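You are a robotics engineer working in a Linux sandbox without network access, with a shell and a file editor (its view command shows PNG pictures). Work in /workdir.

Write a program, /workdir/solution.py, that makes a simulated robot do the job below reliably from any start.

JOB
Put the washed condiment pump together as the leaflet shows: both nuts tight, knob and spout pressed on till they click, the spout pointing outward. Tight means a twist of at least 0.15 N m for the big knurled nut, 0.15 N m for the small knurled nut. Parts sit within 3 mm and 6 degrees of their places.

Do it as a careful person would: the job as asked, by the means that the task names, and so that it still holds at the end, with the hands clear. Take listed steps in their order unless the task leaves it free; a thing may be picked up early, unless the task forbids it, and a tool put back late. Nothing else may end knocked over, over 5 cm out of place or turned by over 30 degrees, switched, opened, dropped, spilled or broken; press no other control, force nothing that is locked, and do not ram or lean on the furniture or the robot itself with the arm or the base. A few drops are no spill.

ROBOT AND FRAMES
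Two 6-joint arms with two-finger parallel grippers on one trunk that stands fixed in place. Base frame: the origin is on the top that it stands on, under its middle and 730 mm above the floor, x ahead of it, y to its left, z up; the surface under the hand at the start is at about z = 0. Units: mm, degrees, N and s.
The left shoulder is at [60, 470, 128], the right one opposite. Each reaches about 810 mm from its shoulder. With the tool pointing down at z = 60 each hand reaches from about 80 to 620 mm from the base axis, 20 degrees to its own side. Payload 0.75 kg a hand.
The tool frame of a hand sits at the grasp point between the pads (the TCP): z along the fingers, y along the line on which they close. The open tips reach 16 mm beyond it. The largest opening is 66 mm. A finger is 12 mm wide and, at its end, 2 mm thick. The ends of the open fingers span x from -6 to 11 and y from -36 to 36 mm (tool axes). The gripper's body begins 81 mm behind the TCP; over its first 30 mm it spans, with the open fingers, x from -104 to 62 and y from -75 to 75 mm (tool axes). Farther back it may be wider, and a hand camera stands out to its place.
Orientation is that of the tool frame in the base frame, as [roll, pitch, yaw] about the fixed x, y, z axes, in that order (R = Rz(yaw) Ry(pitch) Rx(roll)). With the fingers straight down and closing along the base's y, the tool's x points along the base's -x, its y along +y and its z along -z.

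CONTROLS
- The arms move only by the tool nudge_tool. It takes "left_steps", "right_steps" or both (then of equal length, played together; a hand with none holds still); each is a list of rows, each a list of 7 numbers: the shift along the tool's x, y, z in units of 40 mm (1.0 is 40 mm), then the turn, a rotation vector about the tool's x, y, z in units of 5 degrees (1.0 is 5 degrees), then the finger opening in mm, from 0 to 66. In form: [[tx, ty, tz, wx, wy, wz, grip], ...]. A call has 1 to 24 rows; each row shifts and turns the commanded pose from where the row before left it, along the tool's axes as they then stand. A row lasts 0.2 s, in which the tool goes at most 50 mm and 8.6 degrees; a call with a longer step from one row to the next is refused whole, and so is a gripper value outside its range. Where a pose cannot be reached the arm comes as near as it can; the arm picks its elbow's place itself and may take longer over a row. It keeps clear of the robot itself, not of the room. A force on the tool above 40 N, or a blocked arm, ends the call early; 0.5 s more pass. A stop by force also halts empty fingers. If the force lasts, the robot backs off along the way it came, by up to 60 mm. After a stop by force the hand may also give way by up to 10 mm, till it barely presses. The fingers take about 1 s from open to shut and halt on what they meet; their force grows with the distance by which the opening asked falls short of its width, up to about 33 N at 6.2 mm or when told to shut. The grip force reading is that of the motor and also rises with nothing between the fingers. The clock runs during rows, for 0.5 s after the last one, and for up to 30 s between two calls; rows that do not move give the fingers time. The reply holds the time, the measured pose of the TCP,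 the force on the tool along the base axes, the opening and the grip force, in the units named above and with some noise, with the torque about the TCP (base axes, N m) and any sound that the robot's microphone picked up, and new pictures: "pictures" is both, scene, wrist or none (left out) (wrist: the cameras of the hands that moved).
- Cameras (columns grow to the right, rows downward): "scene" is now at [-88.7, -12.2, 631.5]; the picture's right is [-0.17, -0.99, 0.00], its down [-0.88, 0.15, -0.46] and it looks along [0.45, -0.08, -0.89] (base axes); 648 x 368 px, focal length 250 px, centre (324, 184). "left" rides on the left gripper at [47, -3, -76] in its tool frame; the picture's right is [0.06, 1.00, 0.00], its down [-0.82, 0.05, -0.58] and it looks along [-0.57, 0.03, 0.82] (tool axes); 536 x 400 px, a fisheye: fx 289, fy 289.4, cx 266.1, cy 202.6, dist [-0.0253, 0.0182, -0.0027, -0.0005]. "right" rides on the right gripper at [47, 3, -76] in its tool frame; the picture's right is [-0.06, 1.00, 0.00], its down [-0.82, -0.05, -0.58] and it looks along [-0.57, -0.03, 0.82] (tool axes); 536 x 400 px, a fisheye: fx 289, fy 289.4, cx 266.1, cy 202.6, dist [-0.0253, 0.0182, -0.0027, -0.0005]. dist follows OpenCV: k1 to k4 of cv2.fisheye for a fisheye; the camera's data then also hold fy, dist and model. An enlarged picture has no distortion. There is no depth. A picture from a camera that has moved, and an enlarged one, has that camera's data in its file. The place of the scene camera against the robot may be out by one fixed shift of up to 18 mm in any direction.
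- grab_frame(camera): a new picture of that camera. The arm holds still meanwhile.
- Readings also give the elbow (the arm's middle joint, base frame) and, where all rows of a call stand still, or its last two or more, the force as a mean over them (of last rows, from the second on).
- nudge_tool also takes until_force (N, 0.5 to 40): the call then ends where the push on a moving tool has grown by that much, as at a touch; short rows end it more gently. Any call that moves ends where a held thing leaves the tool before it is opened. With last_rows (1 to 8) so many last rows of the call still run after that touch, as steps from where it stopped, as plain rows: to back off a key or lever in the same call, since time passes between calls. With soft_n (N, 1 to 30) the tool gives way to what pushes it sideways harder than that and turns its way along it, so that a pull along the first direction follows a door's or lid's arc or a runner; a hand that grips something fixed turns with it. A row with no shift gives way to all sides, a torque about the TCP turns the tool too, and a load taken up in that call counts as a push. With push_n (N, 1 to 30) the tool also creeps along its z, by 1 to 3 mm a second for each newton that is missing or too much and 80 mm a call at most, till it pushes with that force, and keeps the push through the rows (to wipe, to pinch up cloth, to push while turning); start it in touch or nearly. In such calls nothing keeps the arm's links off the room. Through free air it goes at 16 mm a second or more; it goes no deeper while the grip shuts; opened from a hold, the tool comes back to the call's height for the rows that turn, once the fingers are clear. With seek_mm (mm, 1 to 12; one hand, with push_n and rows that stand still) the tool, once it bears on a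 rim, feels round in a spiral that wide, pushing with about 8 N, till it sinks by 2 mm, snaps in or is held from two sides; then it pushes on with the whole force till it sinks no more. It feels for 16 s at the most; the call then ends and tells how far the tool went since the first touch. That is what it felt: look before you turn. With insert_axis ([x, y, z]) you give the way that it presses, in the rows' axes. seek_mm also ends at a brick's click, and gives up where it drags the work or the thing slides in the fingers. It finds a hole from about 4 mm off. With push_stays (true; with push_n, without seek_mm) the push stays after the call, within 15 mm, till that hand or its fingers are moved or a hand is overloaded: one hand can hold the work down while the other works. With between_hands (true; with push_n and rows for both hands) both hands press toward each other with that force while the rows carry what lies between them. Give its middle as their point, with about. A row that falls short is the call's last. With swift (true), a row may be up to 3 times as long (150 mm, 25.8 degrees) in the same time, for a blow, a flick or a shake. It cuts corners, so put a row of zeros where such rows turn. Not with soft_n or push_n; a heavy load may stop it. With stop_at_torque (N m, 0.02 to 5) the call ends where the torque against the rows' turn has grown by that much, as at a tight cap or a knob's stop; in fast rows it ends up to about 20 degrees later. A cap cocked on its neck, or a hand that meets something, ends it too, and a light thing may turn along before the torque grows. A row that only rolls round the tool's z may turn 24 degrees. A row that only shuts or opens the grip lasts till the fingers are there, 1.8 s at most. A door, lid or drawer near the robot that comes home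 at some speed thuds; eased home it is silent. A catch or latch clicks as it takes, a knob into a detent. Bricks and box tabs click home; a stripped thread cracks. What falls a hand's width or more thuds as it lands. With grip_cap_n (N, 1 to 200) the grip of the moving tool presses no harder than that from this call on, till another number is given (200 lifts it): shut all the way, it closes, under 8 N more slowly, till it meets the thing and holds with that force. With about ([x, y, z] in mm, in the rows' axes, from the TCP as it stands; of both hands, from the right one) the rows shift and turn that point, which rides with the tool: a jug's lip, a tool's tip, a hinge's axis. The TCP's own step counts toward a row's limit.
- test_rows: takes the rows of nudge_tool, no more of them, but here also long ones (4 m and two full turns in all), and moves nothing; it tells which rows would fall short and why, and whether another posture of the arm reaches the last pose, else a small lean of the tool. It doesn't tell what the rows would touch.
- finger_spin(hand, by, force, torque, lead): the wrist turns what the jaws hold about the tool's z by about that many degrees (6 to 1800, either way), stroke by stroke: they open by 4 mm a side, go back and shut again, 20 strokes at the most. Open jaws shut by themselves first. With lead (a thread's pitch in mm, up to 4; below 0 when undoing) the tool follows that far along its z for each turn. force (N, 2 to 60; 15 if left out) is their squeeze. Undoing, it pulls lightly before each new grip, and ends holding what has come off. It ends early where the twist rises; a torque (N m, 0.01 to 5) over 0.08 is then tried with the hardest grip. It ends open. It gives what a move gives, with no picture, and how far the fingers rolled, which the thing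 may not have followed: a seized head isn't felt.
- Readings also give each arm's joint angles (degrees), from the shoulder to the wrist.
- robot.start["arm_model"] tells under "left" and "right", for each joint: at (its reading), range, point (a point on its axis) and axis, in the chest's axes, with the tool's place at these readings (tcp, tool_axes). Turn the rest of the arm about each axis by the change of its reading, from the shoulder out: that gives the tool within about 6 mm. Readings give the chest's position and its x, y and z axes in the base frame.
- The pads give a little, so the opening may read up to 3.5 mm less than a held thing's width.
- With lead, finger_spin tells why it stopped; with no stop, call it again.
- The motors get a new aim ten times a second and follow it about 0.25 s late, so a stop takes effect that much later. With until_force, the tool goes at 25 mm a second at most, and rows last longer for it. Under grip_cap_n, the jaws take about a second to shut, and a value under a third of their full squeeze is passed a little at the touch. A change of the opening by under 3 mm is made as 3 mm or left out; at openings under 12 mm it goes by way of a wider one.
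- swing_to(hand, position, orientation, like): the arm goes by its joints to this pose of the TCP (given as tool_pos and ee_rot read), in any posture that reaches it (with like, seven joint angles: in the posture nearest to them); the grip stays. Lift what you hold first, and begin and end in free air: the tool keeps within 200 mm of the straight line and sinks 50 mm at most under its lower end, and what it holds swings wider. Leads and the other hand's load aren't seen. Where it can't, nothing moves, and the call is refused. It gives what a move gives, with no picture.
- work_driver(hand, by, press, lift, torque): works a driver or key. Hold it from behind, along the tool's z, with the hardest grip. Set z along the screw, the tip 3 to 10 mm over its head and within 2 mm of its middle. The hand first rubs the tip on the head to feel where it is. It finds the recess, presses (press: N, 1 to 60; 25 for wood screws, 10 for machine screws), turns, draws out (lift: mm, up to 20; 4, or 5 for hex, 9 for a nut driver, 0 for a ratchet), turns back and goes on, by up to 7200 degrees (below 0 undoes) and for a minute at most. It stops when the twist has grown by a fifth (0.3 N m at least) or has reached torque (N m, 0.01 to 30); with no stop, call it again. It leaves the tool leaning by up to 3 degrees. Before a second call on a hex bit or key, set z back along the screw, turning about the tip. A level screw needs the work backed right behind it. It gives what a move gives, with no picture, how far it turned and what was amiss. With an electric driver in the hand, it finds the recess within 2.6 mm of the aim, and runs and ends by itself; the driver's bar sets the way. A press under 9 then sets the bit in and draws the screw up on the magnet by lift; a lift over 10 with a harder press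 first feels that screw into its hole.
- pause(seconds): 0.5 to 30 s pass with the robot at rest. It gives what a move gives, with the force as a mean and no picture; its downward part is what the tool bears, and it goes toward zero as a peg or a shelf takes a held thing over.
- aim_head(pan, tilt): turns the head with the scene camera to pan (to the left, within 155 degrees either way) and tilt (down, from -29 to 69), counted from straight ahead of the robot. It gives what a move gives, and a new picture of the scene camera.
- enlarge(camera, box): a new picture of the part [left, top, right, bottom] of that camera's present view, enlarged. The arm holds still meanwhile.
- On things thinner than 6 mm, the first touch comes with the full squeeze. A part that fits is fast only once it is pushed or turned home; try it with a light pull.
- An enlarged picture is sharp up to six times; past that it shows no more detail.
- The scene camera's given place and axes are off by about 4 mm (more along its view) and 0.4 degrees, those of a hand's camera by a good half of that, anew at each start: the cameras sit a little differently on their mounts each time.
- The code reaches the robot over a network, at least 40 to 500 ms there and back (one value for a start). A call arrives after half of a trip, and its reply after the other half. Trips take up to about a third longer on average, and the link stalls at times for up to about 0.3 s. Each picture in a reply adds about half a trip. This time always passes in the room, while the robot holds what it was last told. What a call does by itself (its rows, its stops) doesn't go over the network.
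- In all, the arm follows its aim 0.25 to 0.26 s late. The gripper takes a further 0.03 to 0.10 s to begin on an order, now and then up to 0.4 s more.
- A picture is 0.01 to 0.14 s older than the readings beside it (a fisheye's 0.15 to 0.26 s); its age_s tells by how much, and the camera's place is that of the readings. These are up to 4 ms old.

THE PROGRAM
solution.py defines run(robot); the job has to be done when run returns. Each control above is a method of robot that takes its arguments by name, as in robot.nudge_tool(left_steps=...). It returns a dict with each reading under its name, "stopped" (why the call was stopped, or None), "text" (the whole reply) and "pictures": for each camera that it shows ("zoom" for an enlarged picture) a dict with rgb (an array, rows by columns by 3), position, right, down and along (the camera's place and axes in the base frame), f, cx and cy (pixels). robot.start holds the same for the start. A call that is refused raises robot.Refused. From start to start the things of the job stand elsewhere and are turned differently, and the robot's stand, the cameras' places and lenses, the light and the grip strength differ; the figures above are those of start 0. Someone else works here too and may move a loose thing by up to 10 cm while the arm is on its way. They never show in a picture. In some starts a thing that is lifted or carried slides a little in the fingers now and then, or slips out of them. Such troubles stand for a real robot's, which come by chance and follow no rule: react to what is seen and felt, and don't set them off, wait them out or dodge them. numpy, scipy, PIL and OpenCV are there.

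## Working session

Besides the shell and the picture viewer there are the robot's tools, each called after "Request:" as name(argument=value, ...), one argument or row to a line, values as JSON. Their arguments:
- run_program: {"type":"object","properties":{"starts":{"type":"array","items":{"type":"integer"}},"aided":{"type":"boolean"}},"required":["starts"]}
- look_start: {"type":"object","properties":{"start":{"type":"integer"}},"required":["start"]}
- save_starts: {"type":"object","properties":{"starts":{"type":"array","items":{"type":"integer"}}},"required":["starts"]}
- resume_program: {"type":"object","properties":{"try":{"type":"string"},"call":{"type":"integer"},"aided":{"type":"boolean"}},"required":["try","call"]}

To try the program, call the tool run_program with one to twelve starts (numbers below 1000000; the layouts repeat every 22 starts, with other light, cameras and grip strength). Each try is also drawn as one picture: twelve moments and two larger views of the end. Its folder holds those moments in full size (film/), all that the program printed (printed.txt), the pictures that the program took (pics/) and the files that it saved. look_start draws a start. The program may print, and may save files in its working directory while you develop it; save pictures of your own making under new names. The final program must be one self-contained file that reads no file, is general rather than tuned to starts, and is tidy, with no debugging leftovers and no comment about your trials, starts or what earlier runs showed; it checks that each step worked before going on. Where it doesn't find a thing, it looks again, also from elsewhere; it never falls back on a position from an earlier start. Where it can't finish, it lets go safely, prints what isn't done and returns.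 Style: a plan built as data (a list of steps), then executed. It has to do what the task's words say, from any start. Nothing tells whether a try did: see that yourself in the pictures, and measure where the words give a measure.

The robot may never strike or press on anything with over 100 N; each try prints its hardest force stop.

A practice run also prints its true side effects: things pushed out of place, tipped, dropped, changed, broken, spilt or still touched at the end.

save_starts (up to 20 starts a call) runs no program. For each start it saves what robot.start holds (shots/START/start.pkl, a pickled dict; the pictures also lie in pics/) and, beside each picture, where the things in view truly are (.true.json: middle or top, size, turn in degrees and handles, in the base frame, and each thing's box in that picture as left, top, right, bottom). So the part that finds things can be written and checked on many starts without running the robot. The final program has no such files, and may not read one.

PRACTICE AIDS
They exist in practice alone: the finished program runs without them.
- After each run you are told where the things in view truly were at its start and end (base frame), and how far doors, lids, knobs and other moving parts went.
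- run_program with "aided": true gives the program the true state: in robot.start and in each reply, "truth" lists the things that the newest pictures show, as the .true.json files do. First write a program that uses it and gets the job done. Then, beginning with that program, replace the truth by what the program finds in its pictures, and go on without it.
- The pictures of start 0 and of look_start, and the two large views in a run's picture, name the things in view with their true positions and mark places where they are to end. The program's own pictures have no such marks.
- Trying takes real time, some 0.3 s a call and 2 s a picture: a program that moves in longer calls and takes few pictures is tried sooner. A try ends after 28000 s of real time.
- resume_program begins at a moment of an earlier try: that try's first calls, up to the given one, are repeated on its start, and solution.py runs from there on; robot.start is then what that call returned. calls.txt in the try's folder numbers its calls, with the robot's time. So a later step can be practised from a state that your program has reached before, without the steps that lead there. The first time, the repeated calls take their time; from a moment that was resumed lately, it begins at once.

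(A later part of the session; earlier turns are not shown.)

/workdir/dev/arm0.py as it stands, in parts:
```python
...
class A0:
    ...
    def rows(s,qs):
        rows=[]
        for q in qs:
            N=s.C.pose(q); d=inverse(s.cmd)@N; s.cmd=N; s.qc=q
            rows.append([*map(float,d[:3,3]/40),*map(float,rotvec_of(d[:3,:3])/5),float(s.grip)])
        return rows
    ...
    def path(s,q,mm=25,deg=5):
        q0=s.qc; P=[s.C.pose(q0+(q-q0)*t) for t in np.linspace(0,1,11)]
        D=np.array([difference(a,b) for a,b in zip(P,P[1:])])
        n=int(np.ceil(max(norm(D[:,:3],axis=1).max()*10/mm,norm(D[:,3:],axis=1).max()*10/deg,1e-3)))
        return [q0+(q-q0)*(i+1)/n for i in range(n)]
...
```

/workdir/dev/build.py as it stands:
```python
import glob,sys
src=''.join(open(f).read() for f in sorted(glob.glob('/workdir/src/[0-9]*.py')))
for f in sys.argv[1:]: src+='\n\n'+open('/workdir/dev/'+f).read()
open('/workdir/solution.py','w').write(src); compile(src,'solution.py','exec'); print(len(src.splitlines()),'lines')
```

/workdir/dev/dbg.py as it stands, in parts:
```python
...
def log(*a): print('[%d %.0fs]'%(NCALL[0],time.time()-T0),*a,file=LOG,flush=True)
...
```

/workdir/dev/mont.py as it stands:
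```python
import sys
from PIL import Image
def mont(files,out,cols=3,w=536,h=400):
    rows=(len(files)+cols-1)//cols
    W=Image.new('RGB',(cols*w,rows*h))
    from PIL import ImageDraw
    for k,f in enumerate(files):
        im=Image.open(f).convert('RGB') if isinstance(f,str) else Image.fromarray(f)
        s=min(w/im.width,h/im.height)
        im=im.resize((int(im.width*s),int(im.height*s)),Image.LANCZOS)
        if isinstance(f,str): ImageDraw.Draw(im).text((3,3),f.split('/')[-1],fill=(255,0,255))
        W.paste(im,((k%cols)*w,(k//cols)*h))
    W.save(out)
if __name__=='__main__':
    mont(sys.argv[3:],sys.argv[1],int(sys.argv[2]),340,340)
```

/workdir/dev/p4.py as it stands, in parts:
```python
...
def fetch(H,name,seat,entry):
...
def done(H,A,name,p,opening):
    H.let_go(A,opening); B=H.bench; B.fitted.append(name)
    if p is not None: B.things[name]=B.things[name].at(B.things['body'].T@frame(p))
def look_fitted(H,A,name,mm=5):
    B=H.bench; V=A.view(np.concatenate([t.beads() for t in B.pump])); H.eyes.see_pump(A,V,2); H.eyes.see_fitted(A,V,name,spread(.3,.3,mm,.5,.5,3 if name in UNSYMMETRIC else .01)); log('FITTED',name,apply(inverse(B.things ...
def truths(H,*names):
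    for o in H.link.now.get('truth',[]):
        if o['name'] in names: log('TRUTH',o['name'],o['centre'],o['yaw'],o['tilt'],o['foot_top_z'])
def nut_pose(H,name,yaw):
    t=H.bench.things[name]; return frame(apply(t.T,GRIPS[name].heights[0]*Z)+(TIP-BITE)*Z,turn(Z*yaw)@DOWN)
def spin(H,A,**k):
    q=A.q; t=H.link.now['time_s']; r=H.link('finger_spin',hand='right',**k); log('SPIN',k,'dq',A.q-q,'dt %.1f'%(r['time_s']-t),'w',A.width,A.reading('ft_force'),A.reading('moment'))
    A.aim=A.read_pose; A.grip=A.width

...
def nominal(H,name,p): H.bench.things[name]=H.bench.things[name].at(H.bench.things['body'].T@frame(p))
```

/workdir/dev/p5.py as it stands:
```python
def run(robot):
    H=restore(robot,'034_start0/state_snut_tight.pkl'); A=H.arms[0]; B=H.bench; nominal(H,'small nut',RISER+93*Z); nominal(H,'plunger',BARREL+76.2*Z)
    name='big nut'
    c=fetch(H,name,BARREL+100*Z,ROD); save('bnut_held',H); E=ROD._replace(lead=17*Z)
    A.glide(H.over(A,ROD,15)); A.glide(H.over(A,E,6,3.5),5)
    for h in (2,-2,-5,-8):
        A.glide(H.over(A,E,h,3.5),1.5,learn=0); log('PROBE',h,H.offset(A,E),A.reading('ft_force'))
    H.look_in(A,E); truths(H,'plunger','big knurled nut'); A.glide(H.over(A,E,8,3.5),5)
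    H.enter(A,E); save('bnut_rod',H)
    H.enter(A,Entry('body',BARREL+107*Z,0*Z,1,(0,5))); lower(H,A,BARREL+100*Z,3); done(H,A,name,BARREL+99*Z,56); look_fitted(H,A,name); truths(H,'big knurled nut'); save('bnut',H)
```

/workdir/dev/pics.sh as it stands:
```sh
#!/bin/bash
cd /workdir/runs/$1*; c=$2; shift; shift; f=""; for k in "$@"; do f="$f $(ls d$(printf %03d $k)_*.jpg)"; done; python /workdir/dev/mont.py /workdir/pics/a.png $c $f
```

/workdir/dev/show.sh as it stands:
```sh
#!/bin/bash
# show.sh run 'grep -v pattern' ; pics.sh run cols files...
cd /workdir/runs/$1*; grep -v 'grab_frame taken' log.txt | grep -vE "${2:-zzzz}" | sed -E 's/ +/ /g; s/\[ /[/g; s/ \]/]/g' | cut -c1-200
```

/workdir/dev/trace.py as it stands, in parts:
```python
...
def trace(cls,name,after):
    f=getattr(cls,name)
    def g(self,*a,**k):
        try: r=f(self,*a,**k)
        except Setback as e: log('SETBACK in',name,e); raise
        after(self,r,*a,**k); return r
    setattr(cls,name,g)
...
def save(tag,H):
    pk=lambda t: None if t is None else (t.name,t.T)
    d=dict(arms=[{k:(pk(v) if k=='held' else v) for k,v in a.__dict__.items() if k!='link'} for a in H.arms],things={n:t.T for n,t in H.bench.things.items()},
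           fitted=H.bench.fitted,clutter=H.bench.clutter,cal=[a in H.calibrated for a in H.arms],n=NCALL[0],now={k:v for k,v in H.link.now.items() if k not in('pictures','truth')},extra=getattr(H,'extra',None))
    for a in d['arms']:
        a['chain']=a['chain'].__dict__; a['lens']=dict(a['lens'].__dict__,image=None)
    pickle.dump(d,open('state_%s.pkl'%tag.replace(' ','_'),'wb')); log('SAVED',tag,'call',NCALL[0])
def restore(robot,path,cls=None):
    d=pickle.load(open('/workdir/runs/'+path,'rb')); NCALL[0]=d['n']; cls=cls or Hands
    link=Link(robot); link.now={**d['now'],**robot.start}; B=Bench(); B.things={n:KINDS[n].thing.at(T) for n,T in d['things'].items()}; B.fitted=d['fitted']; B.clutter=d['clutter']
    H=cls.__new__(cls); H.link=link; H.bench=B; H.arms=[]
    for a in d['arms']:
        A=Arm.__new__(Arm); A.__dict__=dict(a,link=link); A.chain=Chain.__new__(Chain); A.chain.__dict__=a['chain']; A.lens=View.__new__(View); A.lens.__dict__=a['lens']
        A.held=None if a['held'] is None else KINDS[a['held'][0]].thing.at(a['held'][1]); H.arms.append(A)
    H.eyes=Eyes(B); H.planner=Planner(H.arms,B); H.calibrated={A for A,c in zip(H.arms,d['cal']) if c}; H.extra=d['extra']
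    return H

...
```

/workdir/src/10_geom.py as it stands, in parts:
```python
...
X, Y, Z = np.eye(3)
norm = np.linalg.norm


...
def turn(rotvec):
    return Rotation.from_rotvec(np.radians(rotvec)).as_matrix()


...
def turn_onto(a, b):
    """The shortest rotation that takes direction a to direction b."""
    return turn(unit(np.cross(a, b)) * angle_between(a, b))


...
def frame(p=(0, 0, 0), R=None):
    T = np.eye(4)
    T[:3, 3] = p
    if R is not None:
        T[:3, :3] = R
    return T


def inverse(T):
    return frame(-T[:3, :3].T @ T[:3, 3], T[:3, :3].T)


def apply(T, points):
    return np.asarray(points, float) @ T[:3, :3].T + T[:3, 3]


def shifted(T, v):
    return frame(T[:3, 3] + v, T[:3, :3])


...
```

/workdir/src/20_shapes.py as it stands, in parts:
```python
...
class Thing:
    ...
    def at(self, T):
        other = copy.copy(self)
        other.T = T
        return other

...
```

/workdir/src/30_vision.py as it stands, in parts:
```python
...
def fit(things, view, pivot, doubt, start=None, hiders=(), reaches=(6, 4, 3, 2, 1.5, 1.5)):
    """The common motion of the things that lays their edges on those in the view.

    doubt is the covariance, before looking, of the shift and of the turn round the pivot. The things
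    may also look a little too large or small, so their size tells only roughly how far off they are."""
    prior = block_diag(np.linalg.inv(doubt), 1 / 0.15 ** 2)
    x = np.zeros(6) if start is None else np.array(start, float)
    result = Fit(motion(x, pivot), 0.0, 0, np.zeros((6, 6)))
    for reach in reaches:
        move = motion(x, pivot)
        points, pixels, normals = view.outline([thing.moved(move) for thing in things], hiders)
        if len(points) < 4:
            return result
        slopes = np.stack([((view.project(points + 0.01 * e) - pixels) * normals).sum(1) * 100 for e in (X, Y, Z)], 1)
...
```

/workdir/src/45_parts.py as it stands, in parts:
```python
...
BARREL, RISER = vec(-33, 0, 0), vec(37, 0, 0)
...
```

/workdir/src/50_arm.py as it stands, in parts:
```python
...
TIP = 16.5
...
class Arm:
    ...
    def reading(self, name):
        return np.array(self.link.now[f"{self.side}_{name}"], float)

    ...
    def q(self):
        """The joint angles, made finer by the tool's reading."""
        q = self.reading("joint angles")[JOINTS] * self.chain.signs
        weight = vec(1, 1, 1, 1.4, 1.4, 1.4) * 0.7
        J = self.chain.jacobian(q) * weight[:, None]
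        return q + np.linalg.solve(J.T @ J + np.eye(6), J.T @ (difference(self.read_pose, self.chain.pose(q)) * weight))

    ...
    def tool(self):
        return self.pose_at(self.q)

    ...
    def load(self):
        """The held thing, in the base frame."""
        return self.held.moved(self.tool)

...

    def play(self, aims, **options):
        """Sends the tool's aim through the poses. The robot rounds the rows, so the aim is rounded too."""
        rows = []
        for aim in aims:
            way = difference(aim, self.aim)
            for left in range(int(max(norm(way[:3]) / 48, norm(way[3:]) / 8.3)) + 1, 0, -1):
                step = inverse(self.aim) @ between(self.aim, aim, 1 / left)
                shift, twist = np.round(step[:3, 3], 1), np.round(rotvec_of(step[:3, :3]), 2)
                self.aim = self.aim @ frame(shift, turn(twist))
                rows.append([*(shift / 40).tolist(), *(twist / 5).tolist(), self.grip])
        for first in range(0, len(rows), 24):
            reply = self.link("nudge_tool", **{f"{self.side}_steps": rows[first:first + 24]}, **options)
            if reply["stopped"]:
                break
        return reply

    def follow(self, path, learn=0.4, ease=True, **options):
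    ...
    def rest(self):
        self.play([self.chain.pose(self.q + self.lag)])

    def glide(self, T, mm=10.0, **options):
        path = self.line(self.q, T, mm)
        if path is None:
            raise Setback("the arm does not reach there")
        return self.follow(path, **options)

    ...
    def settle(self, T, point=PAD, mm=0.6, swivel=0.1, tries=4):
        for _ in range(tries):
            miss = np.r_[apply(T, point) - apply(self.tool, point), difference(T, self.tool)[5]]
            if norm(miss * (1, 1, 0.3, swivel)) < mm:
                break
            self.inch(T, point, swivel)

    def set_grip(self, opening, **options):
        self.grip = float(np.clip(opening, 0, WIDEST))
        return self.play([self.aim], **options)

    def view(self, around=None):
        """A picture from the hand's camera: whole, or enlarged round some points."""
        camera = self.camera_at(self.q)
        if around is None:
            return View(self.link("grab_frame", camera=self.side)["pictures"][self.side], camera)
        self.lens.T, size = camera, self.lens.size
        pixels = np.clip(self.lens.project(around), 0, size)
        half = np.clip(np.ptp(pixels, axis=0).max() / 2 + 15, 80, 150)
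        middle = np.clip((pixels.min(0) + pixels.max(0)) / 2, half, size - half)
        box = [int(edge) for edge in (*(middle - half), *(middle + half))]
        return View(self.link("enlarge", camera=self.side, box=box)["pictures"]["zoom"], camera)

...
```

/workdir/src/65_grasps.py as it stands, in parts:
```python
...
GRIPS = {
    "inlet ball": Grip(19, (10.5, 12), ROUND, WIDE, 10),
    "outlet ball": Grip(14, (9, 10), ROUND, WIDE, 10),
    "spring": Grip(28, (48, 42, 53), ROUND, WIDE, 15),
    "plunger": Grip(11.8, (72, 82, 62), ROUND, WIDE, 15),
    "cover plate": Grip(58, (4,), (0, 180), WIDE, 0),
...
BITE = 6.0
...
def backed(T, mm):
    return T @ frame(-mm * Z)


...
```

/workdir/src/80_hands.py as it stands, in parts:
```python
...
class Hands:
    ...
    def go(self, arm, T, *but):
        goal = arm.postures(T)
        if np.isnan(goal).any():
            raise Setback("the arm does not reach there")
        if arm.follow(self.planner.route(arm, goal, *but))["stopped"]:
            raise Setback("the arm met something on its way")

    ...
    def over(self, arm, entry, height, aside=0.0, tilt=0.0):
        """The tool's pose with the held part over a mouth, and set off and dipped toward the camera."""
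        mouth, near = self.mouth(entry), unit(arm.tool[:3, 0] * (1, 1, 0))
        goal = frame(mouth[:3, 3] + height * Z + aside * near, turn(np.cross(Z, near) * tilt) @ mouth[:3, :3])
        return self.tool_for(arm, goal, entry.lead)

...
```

```bash
cd /workdir; dev/show.sh 035 'glide|cal r|see_load|strokes|TEXT finger_spin stopped|inch| go '
```

```text
[218 123s] PLAN big nut direct right cost 1.2 open 63 tilt -10.0 [68.38 20.67 104.19 -12.33 62.71 131.29] [43.37 2.11 108.71 1.31 61.4 -29.67] [328.65 -205.83 100.21]
[221 130s] see big nut 0.02 [2.44 2.33 -0.01 -0. -0. 0.] d002_see_big_nut.jpg
[223 131s] RESEED [72.1 8.05 0.51]
[223 133s] PLAN big nut direct right cost 1.3 open 63 tilt -20.0 [64.01 31. 88.49 -20.7 73.8 129.16] [43.72 -4.08 117.63 1.19 47.92 -14.88] [328.42 -205.79 101.9]
[226 137s] see big nut 0.77 [-0.46 -0.88 -0.01 -0.17 -0.02 -0.] d003_see_big_nut.jpg
[229 141s] see big nut 0.70 [0.01 -0.22 0.05 -0.09 -0.01 -0.] d004_see_big_nut.jpg
[232 143s] grip 0 46.2 32.5
[238 157s] pump 0.60 546 [-0.29 0.63 -0.86 0.06 0.02 0.05] d006_pump.jpg
[238 157s] see_fitted plunger 0.59 [0.15 -0.17 -0.02 -0.05 -0.02 0.] d007_see_fitted_plunger.jpg
[238 157s] OFFSET [16.04 23.8 20.66] lean 0.3
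[238 157s] SAVED bnut_held call 238
[241 163s] PROBE 2 [-2.4 -2.34 0.72] [1.7 1.1 -3.]
[242 164s] PROBE -2 [-1.42 -2.78 -0.4] [4.3 2.7 0.3]
[243 167s] PROBE -5 [-0.66 -1.04 -0.39] [1.4 2.1 3.5]
[244 170s] PROBE -8 [-0.81 -1.35 -0.56] [-0.2 -1.3 4.]
[245 171s] pump 0.51 608 [1.41 0.01 -0.17 -0. -0.13 -0.11] d009_pump.jpg
[245 171s] see_fitted plunger 0.53 [-0.14 0.12 -0. -0.53 -0.63 -0.] d010_see_fitted_plunger.jpg
[245 171s] OFFSET [-0.59 -2.8 -4.02] lean 1.7
[245 171s] TRUTH plunger [329.0, -205.0, 125.0] -67.0 1 [76.0, 174.0]
[245 171s] TRUTH big knurled nut [328.0, -208.0, 168.0] -34.0 1 [157.0, 180.0]
[248 176s] pump 0.43 665 [0.72 -0.14 0.08 0.34 -0.17 0.] d012_pump.jpg
[248 176s] see_fitted plunger 0.54 [-0.12 0.1 -0. -0.08 -0.15 -0.] d013_see_fitted_plunger.jpg
[248 176s] OFFSET [-0.77 -0.38 1.28] lean 0.3
[251 181s] pump 0.25 827 [-3.45 -0.56 -0.26 0.11 0.08 0.03] d015_pump.jpg
[251 181s] SETBACK in look_in the pump is not where it was
```

```bash
cd /workdir; tail -32 runs/035_start0/log.txt | grep -E 'glide|inch|see_load|cal' | cut -c1-170; python dev/mont.py pics/a.png 4 runs/035_start0/d0{06,09,12,15}_*.jpg; python - <<'EOF'
import sys; sys.path.insert(0,'/workdir/dev')
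from mont import mont; import glob
mont([glob.glob(f'/workdir/runs/035_start0/d{k:03d}_*')[0] for k in (6,9,15)],'/workdir/pics/a.png',3,536,536)
EOF
```

```text
[237 155s]   cal right 0.69 635 [ 0.    0.    0.03 -0.    0.   -0.  ] 
[238 157s]   see_load big nut 0.86 [-0.04 -0.03  0.11  0.15 -0.01  0.  ] d008_see_load_big_nut.jpg
[238 157s] SAVED bnut_held call 238
[239 159s]     glide miss [-2.34 -1.87  0.44  0.14 -0.13 -0.13] F [-3.5 -2.6 -3.3]
[240 161s]     glide miss [-0.39 -0.58  0.3  -0.06  0.06 -0.26] F [ 1.3  0.6 -1.2]
[241 163s]     glide miss [-0.27  0.48 -1.27 -0.13  0.4  -0.09] F [ 1.7  1.1 -3. ]
[242 164s]     glide miss [ 0.66  0.01  1.6   0.06 -0.27 -0.17] F [4.3 2.7 0.3]
[243 167s]     glide miss [ 1.39  1.69  4.59  0.8  -0.54 -0.14] F [1.4 2.1 3.5]
[244 170s]     glide miss [ 1.24  1.35  7.4   0.99 -0.76 -0.04] F [-0.2 -1.3  4. ]
[245 171s]   see_load big nut 0.83 [ 0.05 -0.04  0.08  0.24 -0.34 -0.  ] d011_see_load_big_nut.jpg
[246 173s]     glide miss [-1.02 -0.92  0.62 -0.01  0.23  0.  ] F [-0.9 -0.6 -3. ]
[247 174s]     glide miss [-0.72 -0.7  -1.49  0.24 -0.02 -0.04] F [-0.9 -0.8 -3.9]
[248 176s]   see_load big nut 0.85 [-0.04 -0.02  0.06  0.02 -0.   -0.  ] d014_see_load_big_nut.jpg
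[249 177s]     glide miss [-0.22 -0.34 -0.12 -0.11 -0.01  0.09] F [ 0.5  2.4 -1.6]
```

View /workdir/pics/a.png

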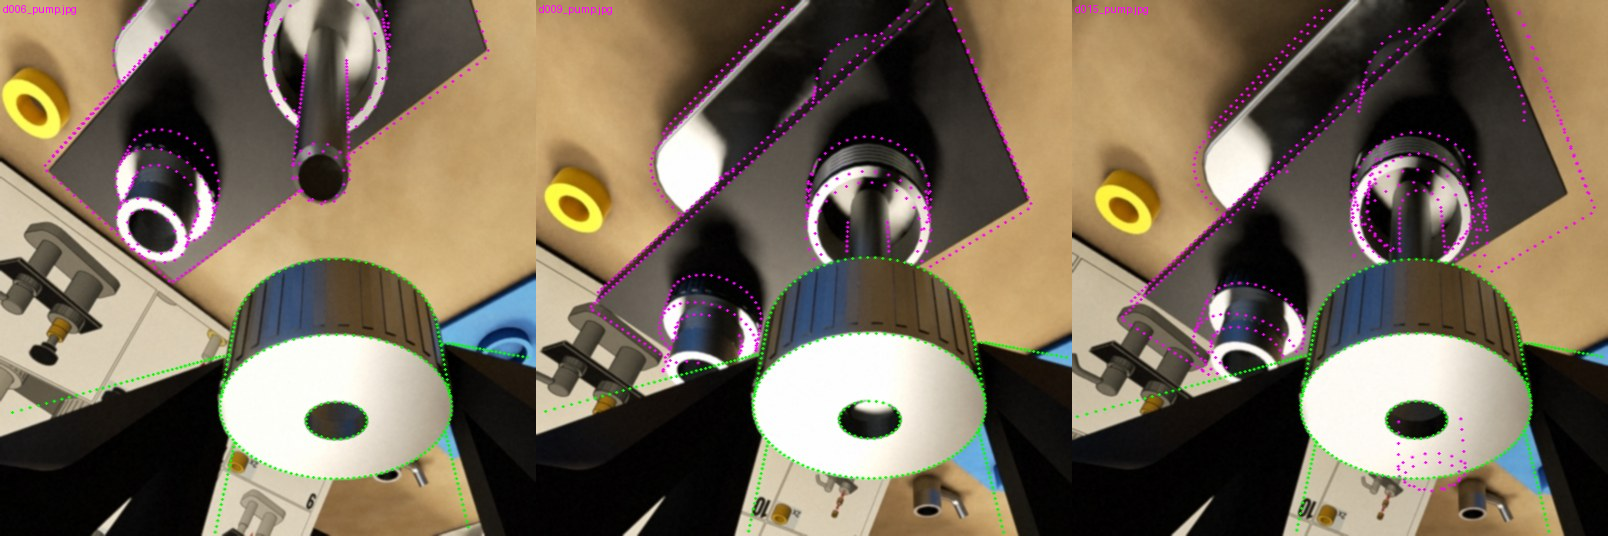

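```bash
cd /workdir; python - <<'EOF'
import re,glob,pickle,numpy as np
d=pickle.load(open('/workdir/runs/035_start0/state_bnut_held.pkl','rb')); print(np.linalg.det(d['things']['body']))
p='/workdir/src/10_geom.py'; s=open(p).read()
s=s.replace('''def inverse(T):
    return frame(-T[:3, :3].T @ T[:3, 3], T[:3, :3].T)


''','').replace("norm = np.linalg.norm\n","norm, inverse = np.linalg.norm, np.linalg.inv\n")
open(p,'w').write(s)
p='/workdir/dev/trace.py'; s=open(p).read()
s=s.replace("KINDS[n].thing.at(T) for n,T in d['things'].items()}","KINDS[n].thing.at(frame(T[:3,3],Rotation.from_matrix(T[:3,:3]).as_matrix())) for n,T in d['things'].items()}")
open(p,'w').write(s)
EOF
sed -i 's/np.linalg.inv(doubt)/inverse(doubt)/' src/30_vision.py
sed -i "s/nominal(H,'small nut',RISER+93\*Z);/nominal(H,'small nut',RISER+93*Z); nominal(H,'cover plate',85*Z);/" dev/p5.py
python dev/build.py dbg.py trace.py p4.py p5.py
```

```text
1.032483410555855
1612 lines
```

Request:
resume_program(
  try="034_start0",
  call=218,
  aided=true,
)

```text
start 0: the program ran to its end; ended at 498 s after 46 calls; force stops 0; side effects: none; picture: runs/036_start0/film.png
truly, at the start (base frame, mm): pump body middle [364.0, -208.0, 64.0], turned -5.0 degrees; inlet ball middle [406.0, -9.0, 18.0], turned 36.0 degrees; outlet ball middle [464.0, -43.0, 7.0], turned -135.0 degrees; spring middle [428.0, 75.0, 37.0], turned -17.0 degrees; plunger middle [116.0, 1.0, 49.0], turned -24.0 degrees; cover plate middle [451.0, -407.0, 24.0], turned -91.0 degrees; portion collar middle [267.0, -455.0, 16.0], turned 30.0 degrees; portion collar middle [467.0, -265.0, 8.0], turned 19.0 degrees; big knurled nut middle [231.0, -126.0, 11.0], turned -151.0 degrees; small knurled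 nut middle [331.0, -313.0, 15.0], turned -177.0 degrees; plunger knob middle [213.0, -224.0, 13.0], turned 66.0 degrees; pump spout middle [511.0, 121.0, 17.0], turned 95.0 degrees; divider middle [334.0, 380.0, 36.0], turned -90.0 degrees; dispenser lid middle [439.0, 540.0, 18.0], turned -90.0 degrees; divider middle [334.0, 347.0, 36.0], turned -90.0 degrees; label dispenser middle [304.0, 540.0, 35.0], turned -90.0 degrees
truly, at the end (base frame, mm): pump body middle [362.0, -210.0, 64.0], turned -7.0 degrees; outlet ball middle [464.0, -43.0, 7.0], turned -135.0 degrees; plunger middle [329.0, -206.0, 125.0], turned -67.0 degrees; cover plate middle [361.0, -210.0, 89.0], turned -6.0 degrees; portion collar middle [267.0, -455.0, 16.0], turned 30.0 degrees; portion collar middle [467.0, -265.0, 8.0], turned 19.0 degrees; big knurled nut middle [330.0, -206.0, 110.0], turned -30.0 degrees; small knurled nut middle [399.0, -214.0, 100.0], turned 53.0 degrees; plunger knob middle [213.0, -224.0, 13.0], turned 66.0 degrees; pump spout middle [511.0, 121.0, 17.0], turned 95.0 degrees; drying board middle [377.0, -406.0, 10.0], turned -91.0 degrees; divider middle [334.0, 380.0, 36.0], turned -90.0 degrees; label dispenser middle [304.0, 540.0, 35.0], turned -90.0 degrees; divider middle [334.0, 347.0, 36.0], turned -90.0 degrees; leaflet middle [608.0, -170.0, 133.0], turned -90.0 degrees; dispenser lid middle [439.0, 540.0, 18.0], turned -90.0 degrees
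```

```bash
cd /workdir; dev/show.sh 036 'glide|cal r|see_load|strokes|TEXT finger_spin stopped|inch| go ' | tail -n +8
```

```text
[239 37s] pump 0.65 580 [-0.07 0.69 0.29 -0.04 0.01 -0.22] d006_pump.jpg
[239 38s] see_fitted plunger 0.62 [0.01 -0.04 0. -0. -0.07 0.] d007_see_fitted_plunger.jpg
[239 38s] OFFSET [14.93 21.47 18.01] lean 0.3
[239 38s] SAVED bnut_held call 239
[242 43s] PROBE 2 [-1.95 -1.71 0.99] [2.9 1.2 -0.2]
[243 45s] PROBE -2 [-2.27 -2.77 1.11] [-0.5 0.5 0.4]
[244 48s] PROBE -5 [-1.47 -2.13 0.81] [-2.1 -2.9 2.9]
[245 51s] PROBE -8 [-0.16 -1.05 0.13] [-0.9 -0.8 6.4]
[246 52s] pump 0.69 616 [0.21 -0.08 0.1 -0.26 -0.02 0.] d009_pump.jpg
[246 52s] see_fitted plunger 0.43 [0.04 -0.04 -0. 0.29 0.29 -0.] d010_see_fitted_plunger.jpg
[246 52s] OFFSET [-0.68 -1.65 0.66] lean 5.1
[246 52s] TRUTH plunger [330.0, -205.0, 125.0] -67.0 1 [76.0, 174.0]
[246 52s] TRUTH big knurled nut [328.0, -207.0, 168.0] -31.0 5 [155.0, 181.0]
[249 57s] pump 0.73 561 [0.29 0.48 0.1 -0.23 -0.1 -0.02] d012_pump.jpg
[249 57s] see_fitted plunger 0.49 [-0.01 -0. -0. -0. -0.05 -0.] d013_see_fitted_plunger.jpg
[249 57s] OFFSET [-0.79 -1.05 9.19] lean 0.4
[254 67s] pump 0.69 569 [-0.1 0.55 -0.14 -0.25 -0.06 -0.03] d015_pump.jpg
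[254 67s] see_fitted plunger 0.50 [-0.01 -0.02 -0.03 0.43 -0.21 -0.] d016_see_fitted_plunger.jpg
[254 67s] OFFSET [-0.32 -0.62 -6.1] lean 0.5
[254 67s] SAVED bnut_rod call 254
[256 73s] pump 0.72 453 [-0.16 0.22 -0.17 -0.34 -0. 0.03] d018_pump.jpg
[256 73s] OFFSET [-0.54 -1.01 9.83] lean 0.3
[260 81s] pump 0.81 376 [0.08 0.94 -0.2 -0.32 -0.04 0.08] d020_pump.jpg
[260 81s] OFFSET [-0.1 -0.19 -7.33] lean 0.2
[261 84s] LOWERED [0.06 0.14 -0.1]
[262 85s] grip 56 56.1 0.0
[264 88s] pump 0.76 731 [-0.06 0.29 0.36 -0.31 0.02 -0.02] d022_pump.jpg
[264 88s] see_fitted big nut 0.76 [0.03 0.04 0.36 0.29 -0.24 0.] d023_see_fitted_big_nut.jpg
[264 88s] FITTED big nut [-32.97 0.05 99.36] 0.2 body [361.8 -210.43 0.37] -6.9
[264 88s] TRUTH big knurled nut [330.0, -206.0, 110.0] -30.0 0 [99.0, 120.0]
[264 88s] SAVED bnut call 264
```

```bash
cd /workdir; cat > dev/p5.py <<'EOF'
def run(robot):
    H=restore(robot,'036_start0/state_bnut.pkl'); A=H.arms[0]; B=H.bench; name='big nut'; yaw=A.q[0]
    A.grip=58; T=nut_pose(H,name,yaw); H.go(A,backed(T,70)); A.glide(backed(T,4)); A.settle(T,0*Z); save('at_bnut',H)
    for tq,by in ((.12,1400),(.17,60),(.25,60),(.35,60)):
        spin(H,A,by=by,force=15,torque=tq,lead=2); look_fitted(H,A,name,4); truths(H,'pump body','big knurled nut')
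    A.glide(shifted(A.tool,70*Z)); nominal(H,name,BARREL+93*Z); save('bnut_tight',H)
    name='outlet ball'; c=fetch(H,name,RISER+127*Z,RTOP); A.glide(H.over(A,RTOP,3)); A.settle(H.over(A,RTOP,-1),mm=1); done(H,A,name,RISER+118*Z,22); look_fitted(H,A,name); truths(H,'outlet ball'); save('oball',H)
    name='spout'; c=fetch(H,name,RISER+110*Z,RTOP); save('spout_held',H)
EOF
python dev/build.py dbg.py trace.py p4.py p5.py
```

```text
1610 lines
```

Request:
resume_program(
  try="036_start0",
  call=264,
  aided=true,
)

```text
start 0: the program crashed; ended at 724 s after 45 calls; force stops 0; side effects: none; picture: runs/037_start0/film.png
truly, at the start (base frame, mm): pump body middle [364.0, -208.0, 64.0], turned -5.0 degrees; inlet ball middle [406.0, -9.0, 18.0], turned 36.0 degrees; outlet ball middle [464.0, -43.0, 7.0], turned -135.0 degrees; spring middle [428.0, 75.0, 37.0], turned -17.0 degrees; plunger middle [116.0, 1.0, 49.0], turned -24.0 degrees; cover plate middle [451.0, -407.0, 24.0], turned -91.0 degrees; portion collar middle [267.0, -455.0, 16.0], turned 30.0 degrees; portion collar middle [467.0, -265.0, 8.0], turned 19.0 degrees; big knurled nut middle [231.0, -126.0, 11.0], turned -151.0 degrees; small knurled nut middle [331.0, -313.0, 15.0], turned -177.0 degrees; plunger knob middle [213.0, -224.0, 13.0], turned 66.0 degrees; pump spout middle [511.0, 121.0, 17.0], turned 95.0 degrees; divider middle [334.0, 380.0, 36.0], turned -90.0 degrees; dispenser lid middle [439.0, 540.0, 18.0], turned -90.0 degrees; divider middle [334.0, 347.0, 36.0], turned -90.0 degrees; label dispenser middle [304.0, 540.0, 35.0], turned -90.0 degrees
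truly, at the end (base frame, mm): pump body middle [365.0, -205.0, 64.0], turned -11.0 degrees; outlet ball middle [401.0, -211.0, 124.0], turned -101.0 degrees; plunger middle [332.0, -199.0, 125.0], turned -71.0 degrees; cover plate middle [364.0, -205.0, 89.0], turned -9.0 degrees; portion collar middle [267.0, -455.0, 16.0], turned 30.0 degrees; portion collar middle [467.0, -265.0, 8.0], turned 19.0 degrees; big knurled nut middle [332.0, -199.0, 107.0], turned -174.0 degrees; small knurled nut middle [401.0, -212.0, 100.0], turned 49.0 degrees; plunger knob middle [213.0, -224.0, 13.0], turned 66.0 degrees; pump spout middle [511.0, 121.0, 17.0], turned 95.0 degrees; peg board middle [355.0, 73.0, 16.0], turned -92.0 degrees; divider middle [334.0, 215.0, 36.0], turned -90.0 degrees; divider middle [334.0, 248.0, 36.0], turned -90.0 degrees; leaflet middle [608.0, -170.0, 133.0], turned -90.0 degrees; divider middle [334.0, 281.0, 36.0], turned -90.0 degrees; drying board middle [377.0, -406.0, 10.0], turned -91.0 degrees
Traceback (most recent call last):
  File "solution.py", line 1570, in fetch
    try: H.pick(c)
         ~~~~~~^^^
  File "solution.py", line 1393, in pick
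    T = self.eyes.see(arm, name, 2.0) @ T
        ~~~~~~~~~~~~~^^^^^^^^^^^^^^^^
  File "solution.py", line 1289, in see
    raise Setback(f"the {name} is not where it was")
<run_path>.Setback: the spout is not where it was

During handling of the above exception, another exception occurred:

Traceback (most recent call last):
  File "solution.py", line 1610, in run
    name='spout'; c=fetch(H,name,RISER+110*Z,RTOP); save('spout_held',H)
                    ~~~~~^^^^^^^^^^^^^^^^^^^^^^^^^
  File "solution.py", line 1572, in fetch
    reseed(H,c.arm,name); return fetch(H,name,apply(inverse(B.things['body'].T),seat[:3,3]),entry)
    ~~~~~~^^^^^^^^^^^^^^
  File "solution.py", line 1597, in reseed
    c=min((np.array(o['centre']) for o in H.link.now['truth'] if o['name']==tn),key=lambda c:norm(c-t.middle)); log('RESEED',c-t.middle); assert norm(c-t.middle)>8
                                                                                                                                                 ^^^^^^^^^^^^^^^^^^
AssertionError
```

```bash
cd /workdir; dev/show.sh 037 'glide|cal r|strokes|TEXT finger_spin stopped|inch| go |  pump'
```

```text
[267 76s] SAVED at_bnut call 267
[268 143s] TEXT finger_spin fingers rolled: 332.0
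[268 143s] SPIN {'by': 1400, 'force': 15, 'torque': 0.12, 'lead': 2} dq [-0.92 0.5 1.25 0.75 -2.32 176.92] dt 63.7 w 66.0 [-0.1 0.3 1.8] [0. 0.04 -0.01]
[269 145s] see_fitted big nut 0.65 [-0.12 -0.1 -1.05 0.24 0.04 -0.] d002_see_fitted_big_nut.jpg
[269 145s] FITTED big nut [-33.08 -0.06 98.31] 0.2 body [362.46 -210.51 -0.46] -7.4
[269 145s] TRUTH pump body [362.0, -210.0, 64.0] -7.0 0 [0.0, 128.0]
[269 145s] TRUTH big knurled nut [330.0, -206.0, 108.0] -1.0 0 [97.0, 118.0]
[270 171s] TEXT finger_spin fingers rolled: 60.0
[270 171s] SPIN {'by': 60, 'force': 15, 'torque': 0.17, 'lead': 2} dq [0.22 0.21 -1.08 0.28 1.5 -60.58] dt 32.5 w 66.0 [-2.1 -1. 0.7] [-0.14 0.04 -0.01]
[271 173s] see_fitted big nut 0.82 [-0. -0.04 -0.15 -0.04 0.11 0.] d004_see_fitted_big_nut.jpg
[271 173s] FITTED big nut [-33.07 -0.1 98.16] 0.1 body [362.7 -209.54 -0.65] -7.9
[271 173s] TRUTH pump body [363.0, -209.0, 64.0] -8.0 0 [0.0, 128.0]
[271 173s] TRUTH big knurled nut [330.0, -205.0, 107.0] -59.0 0 [97.0, 118.0]
[272 198s] TEXT finger_spin fingers rolled: 60.0
[272 198s] SPIN {'by': 60, 'force': 15, 'torque': 0.25, 'lead': 2} dq [-0.24 0.85 -0.96 0.17 0.59 -2.44] dt 29.2 w 66.0 [0.8 0.9 2.2] [-0.14 0.07 0.]
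[273 199s] see_fitted big nut 0.80 [0.04 -0.07 -0.22 -0.02 -0. -0.] d006_see_fitted_big_nut.jpg
[273 199s] FITTED big nut [-33.02 -0.16 97.95] 0.3 body [363.11 -206.82 -0.74] -9.8
[273 199s] TRUTH pump body [364.0, -207.0, 64.0] -9.0 0 [0.0, 128.0]
[273 199s] TRUTH big knurled nut [331.0, -201.0, 107.0] -115.0 0 [97.0, 118.0]
[274 221s] TEXT finger_spin fingers rolled: 60.0
[274 221s] SPIN {'by': 60, 'force': 15, 'torque': 0.35, 'lead': 2} dq [0.55 0.72 -1.24 -0.17 1.09 -1.56] dt 22.4 w 66.0 [-3.5 -2.4 -0.5] [0.14 -0.09 -0.03]
[275 222s] see_fitted big nut 0.78 [0.09 -0.13 -0.24 -0.17 -0.12 -0.] d008_see_fitted_big_nut.jpg
[275 222s] FITTED big nut [-32.9 -0.28 97.71] 0.1 body [364.04 -204.6 -0.73] -11.2
[275 222s] TRUTH pump body [365.0, -205.0, 64.0] -11.0 0 [0.0, 128.0]
[275 222s] TRUTH big knurled nut [332.0, -199.0, 107.0] -174.0 0 [96.0, 117.0]
[276 224s] SAVED bnut_tight call 276
[276 225s] PLAN outlet ball direct right cost 6.9 open 30 tilt -20.0 [47.77 41.14 70.04 -4.19 49.83 0.41] [31.28 7.1 99.4 13.57 62.34 -56.78] [400.94 -211.48 126.11]
[280 234s] see outlet ball 0.89 [-0.26 -0.02 -0.02 0. -0. 0.] d009_see_outlet_ball.jpg
[283 238s] see outlet ball 0.88 [0.25 -0.15 0. 0. -0. 0.] d010_see_outlet_ball.jpg
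[285 240s] grip 0 12.2 33.3
[287 243s] see_load outlet ball 0.94 [-0.02 -0. -0.28 -0.03 0.03 0.] d011_see_load_outlet_ball.jpg
[290 250s] see_load outlet ball 0.89 [-0.09 0. 0.02 -0.01 0.06 0.01] d013_see_load_outlet_ball.jpg
[290 250s] OFFSET [1.28 8.81 21.43] lean 0.1
[293 254s] grip 22 22.1 0.1
[295 258s] see_fitted outlet ball 0.00 [0. 0. 0. 0. 0. 0.] d015_see_fitted_outlet_ball.jpg
[295 258s] FITTED outlet ball [37. 0. 118.] 0.1 body [364.62 -203.52 0.14] -11.5
[295 258s] TRUTH outlet ball [401.0, -211.0, 124.0] -101.0 2 [117.0, 131.0]
[295 258s] SAVED oball call 295
[295 264s] PLAN spout relay left cost 29.5 open 45 tilt 130.0 [-54.39 44.31 73.51 58.65 58.19 -99.32] [-86.35 46.43 66.6 42.96 70.29 77.32] [221.67 -63.41 14.5]
[297 274s] cal left 0.83 579 [-0.43 -0.26 5.05 0.61 -1.13 -0.85] 
[299 278s] cal left 0.79 1033 [-0.03 -0.25 -0.91 0.08 -0.21 0.06] 
[301 282s] cal left 0.87 465 [-0.39 -1.34 -1.28 0.04 0.07 -0.02] 
[304 290s] cal left 0.79 388 [-1.34 1.35 -2.28 0.01 -0.15 0.16] 
[306 294s] cal left 0.62 457 [-1.06 0.43 -0.37 0.04 0.27 -0.39] 
[307 296s] see spout 0.36 [3.28 4.22 1.54 -0.13 0.26 1.69] d016_see_spout.jpg
[309 299s] RESEED [-1.84 0.66 -0.1]
```

```bash
cd /workdir; grep -E 'TEXT finger|\[26[5-7] ' runs/037_start0/log.txt | cut -c1-200; grep TEXT runs/034_start0/log.txt | head -4;  dev/pics.sh 037 4 1 3 7 14 15 16
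```

```text
[265 73s] go right [45.51  4.68 91.84 -3.32 84.63 -1.59] miss [-0.28  0.15 -1.17 -0.02  0.18  0.3 ] lag [-0.19 -0.09 -0.4   0.38  0.1  -0.3 ]
[266 74s]     glide miss [0.4  0.22 1.32 0.1  0.09 0.02] F [-4.  -3.  -1.9]
[267 76s]     inch miss [ 0.01 -0.31 -1.24] [-0.63  0.93  0.14] F [ 2.7  2.7 -1. ]
[267 76s] SAVED at_bnut call 267
[268 143s] TEXT finger_spin fingers rolled: 332.0
[268 143s] TEXT finger_spin strokes: 5
[270 171s] TEXT finger_spin fingers rolled: 60.0
[270 171s] TEXT finger_spin strokes: 2
[272 198s] TEXT finger_spin fingers rolled: 60.0
[272 198s] TEXT finger_spin strokes: 2
[274 221s] TEXT finger_spin fingers rolled: 60.0
[274 221s] TEXT finger_spin strokes: 2
[208 76s] TEXT finger_spin fingers rolled: 870.0
[208 76s] TEXT finger_spin strokes: 6
[210 94s] TEXT finger_spin fingers rolled: 60.0
[210 94s] TEXT finger_spin strokes: 1
```

View /workdir/pics/a.png

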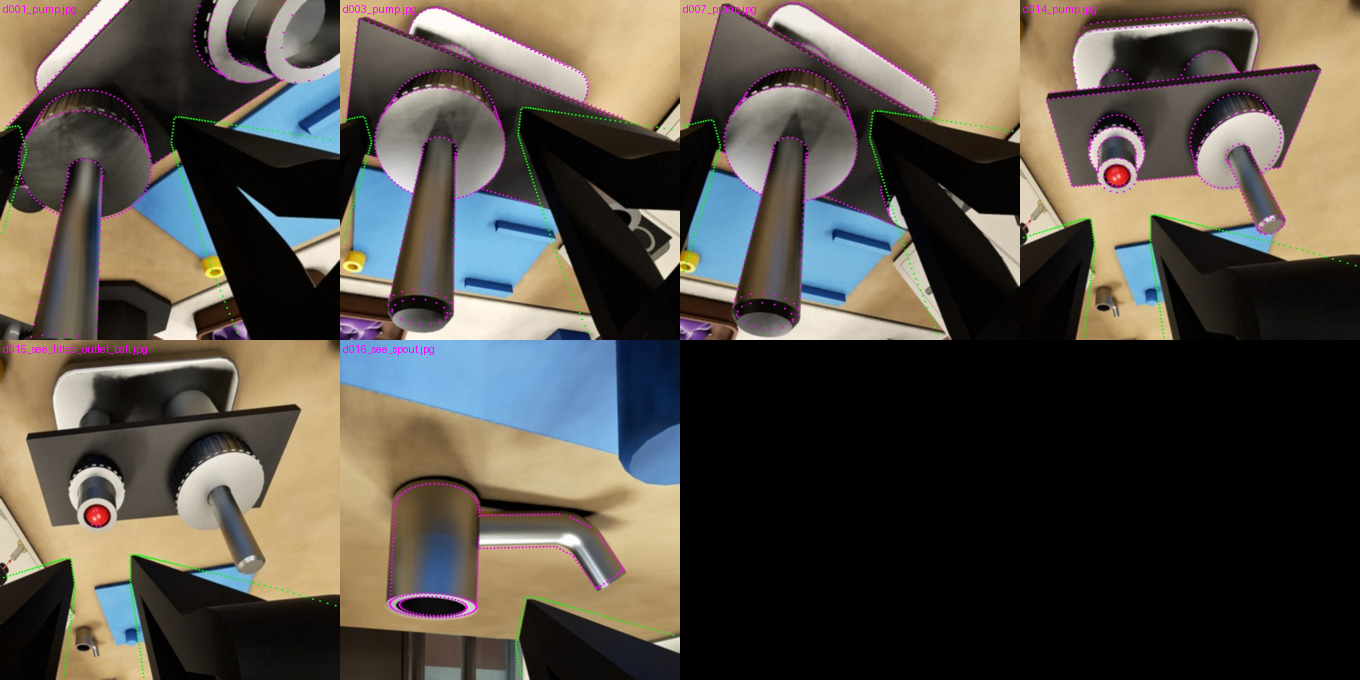

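```bash
cd /workdir; python - <<'EOF'
p='/workdir/src/50_arm.py'; s=open(p).read()
s=s.replace('''    def view(self, around=None):''','''    def roll(self, degrees, step=23.0, **options):
        """Turns the hand about its own axis alone. Tells whether it was stopped."""
        count = int(abs(degrees) / step) + 1
        twist = round(degrees / count, 2)
        self.aim = self.aim @ frame(R=turn(Z * twist * count))
        return bool(self.send([[0, 0, 0, 0, 0, twist / 5, self.grip]] * count, **options)["stopped"])

    def view(self, around=None):''')
s=s.replace('''        for first in range(0, len(rows), 24):
            reply = self.link("nudge_tool", **{f"{self.side}_steps": rows[first:first + 24]}, **options)
            if reply["stopped"]:
                break
        return reply
''','''        return self.send(rows, **options)
''')
s=s.replace('''    def play(self''','''    def send(self, rows, **options):
        for first in range(0, len(rows), 24):
            reply = self.link("nudge_tool", **{f"{self.side}_steps": rows[first:first + 24]}, **options)
            if reply["stopped"]:
                self.aim = self.read_pose
                break
        return reply

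    def play(self''')
open(p,'w').write(s)
EOF
cat > dev/p5.py <<'EOF'
def run(robot):
    H=restore(robot,'037_start0/state_at_bnut.pkl'); A=H.arms[0]; B=H.bench; name='big nut'; total=0; A.lag[[0,3,4,5]]=0
    def centre():
        t=B.things[name]; R=turn_onto(A.tool[:3,2],-Z)@A.tool[:3,:3]; return frame(apply(t.T,GRIPS[name].heights[0]*Z)+(TIP-BITE)*Z,R)
    for k in range(7):
        A.roll(-140-A.q[5]); A.settle(centre(),0*Z,1.0,tries=2); look_fitted(H,A,name,.1); truths(H,'pump body','big knurled nut')
        A.set_grip(0); q=A.q; st=A.roll(280,stop_at_torque=.12); total+=A.q[5]-q[5]
        log('STROKE',st,total,A.q-q,A.reading('moment'),A.reading('ft_force')); nominal(H,name,BARREL+(99-total/180)*Z)
        if st: A.rest()
        A.set_grip(56)
        if st: break
    A.roll(-A.q[5]); A.settle(centre(),0*Z,1.0,tries=2); look_fitted(H,A,name,1); truths(H,'pump body','big knurled nut'); save('bnut_seated',H)
    A.set_grip(0); A.glide(shifted(A.tool,-5*Z),2,learn=0); q=A.q
    for k in range(10):
        A.roll(3,1.5); H.link('grab_frame',camera='right'); log('TWIST',3*k+3,A.q[5]-q[5],A.reading('moment'),A.reading('ft_force')); truths(H,'pump body','big knurled nut')
        if abs(A.reading('moment')[2])>.5: break
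EOF
python dev/build.py dbg.py trace.py p4.py p5.py
```

```text
1629 lines
```

Request:
resume_program(
  try="037_start0",
  call=267,
  aided=true,
)

```text
start 0: the program ran to its end; ended at 564 s after 35 calls; force stops 0; side effects: sp gland is still touched; picture: runs/038_start0/film.png
truly, at the start (base frame, mm): pump body middle [364.0, -208.0, 64.0], turned -5.0 degrees; inlet ball middle [406.0, -9.0, 18.0], turned 36.0 degrees; outlet ball middle [464.0, -43.0, 7.0], turned -135.0 degrees; spring middle [428.0, 75.0, 37.0], turned -17.0 degrees; plunger middle [116.0, 1.0, 49.0], turned -24.0 degrees; cover plate middle [451.0, -407.0, 24.0], turned -91.0 degrees; portion collar middle [267.0, -455.0, 16.0], turned 30.0 degrees; portion collar middle [467.0, -265.0, 8.0], turned 19.0 degrees; big knurled nut middle [231.0, -126.0, 11.0], turned -151.0 degrees; small knurled nut middle [331.0, -313.0, 15.0], turned -177.0 degrees; plunger knob middle [213.0, -224.0, 13.0], turned 66.0 degrees; pump spout middle [511.0, 121.0, 17.0], turned 95.0 degrees; divider middle [334.0, 380.0, 36.0], turned -90.0 degrees; dispenser lid middle [439.0, 540.0, 18.0], turned -90.0 degrees; divider middle [334.0, 347.0, 36.0], turned -90.0 degrees; label dispenser middle [304.0, 540.0, 35.0], turned -90.0 degrees
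truly, at the end (base frame, mm): pump body middle [361.0, -212.0, 64.0], turned -6.0 degrees; outlet ball middle [464.0, -43.0, 7.0], turned -135.0 degrees; plunger middle [328.0, -208.0, 125.0], turned -66.0 degrees; cover plate middle [360.0, -212.0, 89.0], turned -4.0 degrees; portion collar middle [267.0, -455.0, 16.0], turned 30.0 degrees; portion collar middle [467.0, -265.0, 8.0], turned 19.0 degrees; big knurled nut middle [328.0, -208.0, 103.0], turned -66.0 degrees; small knurled nut middle [397.0, -215.0, 100.0], turned 54.0 degrees; plunger knob middle [213.0, -224.0, 13.0], turned 66.0 degrees; pump spout middle [511.0, 121.0, 17.0], turned 95.0 degrees; drying board middle [377.0, -406.0, 10.0], turned -91.0 degrees; divider middle [334.0, 380.0, 36.0], turned -90.0 degrees; leaflet middle [608.0, -170.0, 133.0], turned -90.0 degrees; label dispenser middle [304.0, 540.0, 35.0], turned -90.0 degrees; divider middle [334.0, 347.0, 36.0], turned -90.0 degrees; dispenser lid middle [439.0, 540.0, 18.0], turned -90.0 degrees
```

```bash
cd /workdir; dev/show.sh 038 'glide|cal r|strokes|TEXT finger_spin stopped| go |  pump|see_fitted|FITTED| grip ' | sed 's/ 0 \[0.0, 128.0\]//'
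```

```text
[269 7s] TRUTH pump body [362.0, -210.0, 64.0] -7.0
[269 7s] TRUTH big knurled nut [330.0, -206.0, 110.0] -33.0 0 [99.0, 120.0]
[271 15s] STROKE False 279.384543596546 [0.06 0.01 0.08 0.14 0.11 279.38] [0.1 0.02 0.06] [-0.9 -0.6 -3.1]
[274 19s] TRUTH pump body [362.0, -210.0, 64.0] -7.0
[274 19s] TRUTH big knurled nut [329.0, -206.0, 108.0] 45.0 0 [98.0, 119.0]
[276 28s] STROKE False 558.7801256902067 [0.08 0.09 0.13 0.14 -0.36 279.4] [0.12 -0.36 0.04] [0.8 1.6 -2.9]
[279 34s] inch miss [0.72 -0.53 0.11] [-1.25 1.08 -0.02] F [0.3 -0.8 -1.]
[280 35s] TRUTH pump body [359.0, -211.0, 64.0] -6.0
[280 35s] TRUTH big knurled nut [326.0, -208.0, 107.0] 127.0 0 [96.0, 117.0]
[282 45s] STROKE False 838.1033452853343 [0.23 0.1 0.03 0.17 -0.45 279.32] [0.1 0.06 0.] [4.1 4.1 0.2]
[285 49s] inch miss [-0.34 0.98 0.84] [0.1 -0.03 -0.04] F [-1.3 -1.9 -1.8]
[286 50s] inch miss [-0.26 0.87 -0.57] [-0.28 -0.15 -0.09] F [2.5 2.6 -1.1]
[287 52s] TRUTH pump body [362.0, -212.0, 64.0] -4.0
[287 52s] TRUTH big knurled nut [329.0, -210.0, 105.0] -148.0 0 [94.0, 115.0]
[289 63s] STOPPED nudge_tool stopped in row 13 (right hand): the torque grew by the amount asked; the commanded pose is now the measured one
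[289 63s] TEXT nudge_tool stopped in row 13 (right hand): the torque grew by the amount asked; the commanded pose is now the measured one
[289 63s] STROKE True 1115.2990828200363 [-0.22 0.1 0.09 0.28 0.08 277.2] [-0.28 0.13 -0.08] [1.9 2.4 0.9]
[293 68s] inch miss [-0.07 0.95 -0.76] [-0.65 0.25 0.85] F [0.8 0.4 -1.1]
[294 69s] TRUTH pump body [360.0, -212.0, 64.0] -5.0
[294 69s] TRUTH big knurled nut [327.0, -209.0, 103.0] -62.0 0 [93.0, 114.0]
[294 69s] SAVED bnut_seated call 294
[298 78s] TWIST 3 0.18830749464942148 [-0.07 0.46 0.29] [-1.2 -1.2 8.8]
[298 78s] TRUTH pump body [360.0, -212.0, 64.0] -5.0
[298 78s] TRUTH big knurled nut [327.0, -209.0, 103.0] -62.0 0 [93.0, 114.0]
[300 81s] TWIST 6 2.092221344331322 [0.13 -0.02 0.5] [-2.8 -3.9 2.4]
[300 81s] TRUTH pump body [361.0, -211.0, 64.0] -5.0
[300 81s] TRUTH big knurled nut [328.0, -209.0, 103.0] -64.0 0 [93.0, 114.0]
[302 85s] TWIST 9 4.610314765238606 [-0.05 0.02 0.6] [-2.6 -2.9 3.2]
[302 85s] TRUTH pump body [361.0, -212.0, 64.0] -6.0
[302 85s] TRUTH big knurled nut [328.0, -208.0, 103.0] -66.0 0 [93.0, 114.0]
```

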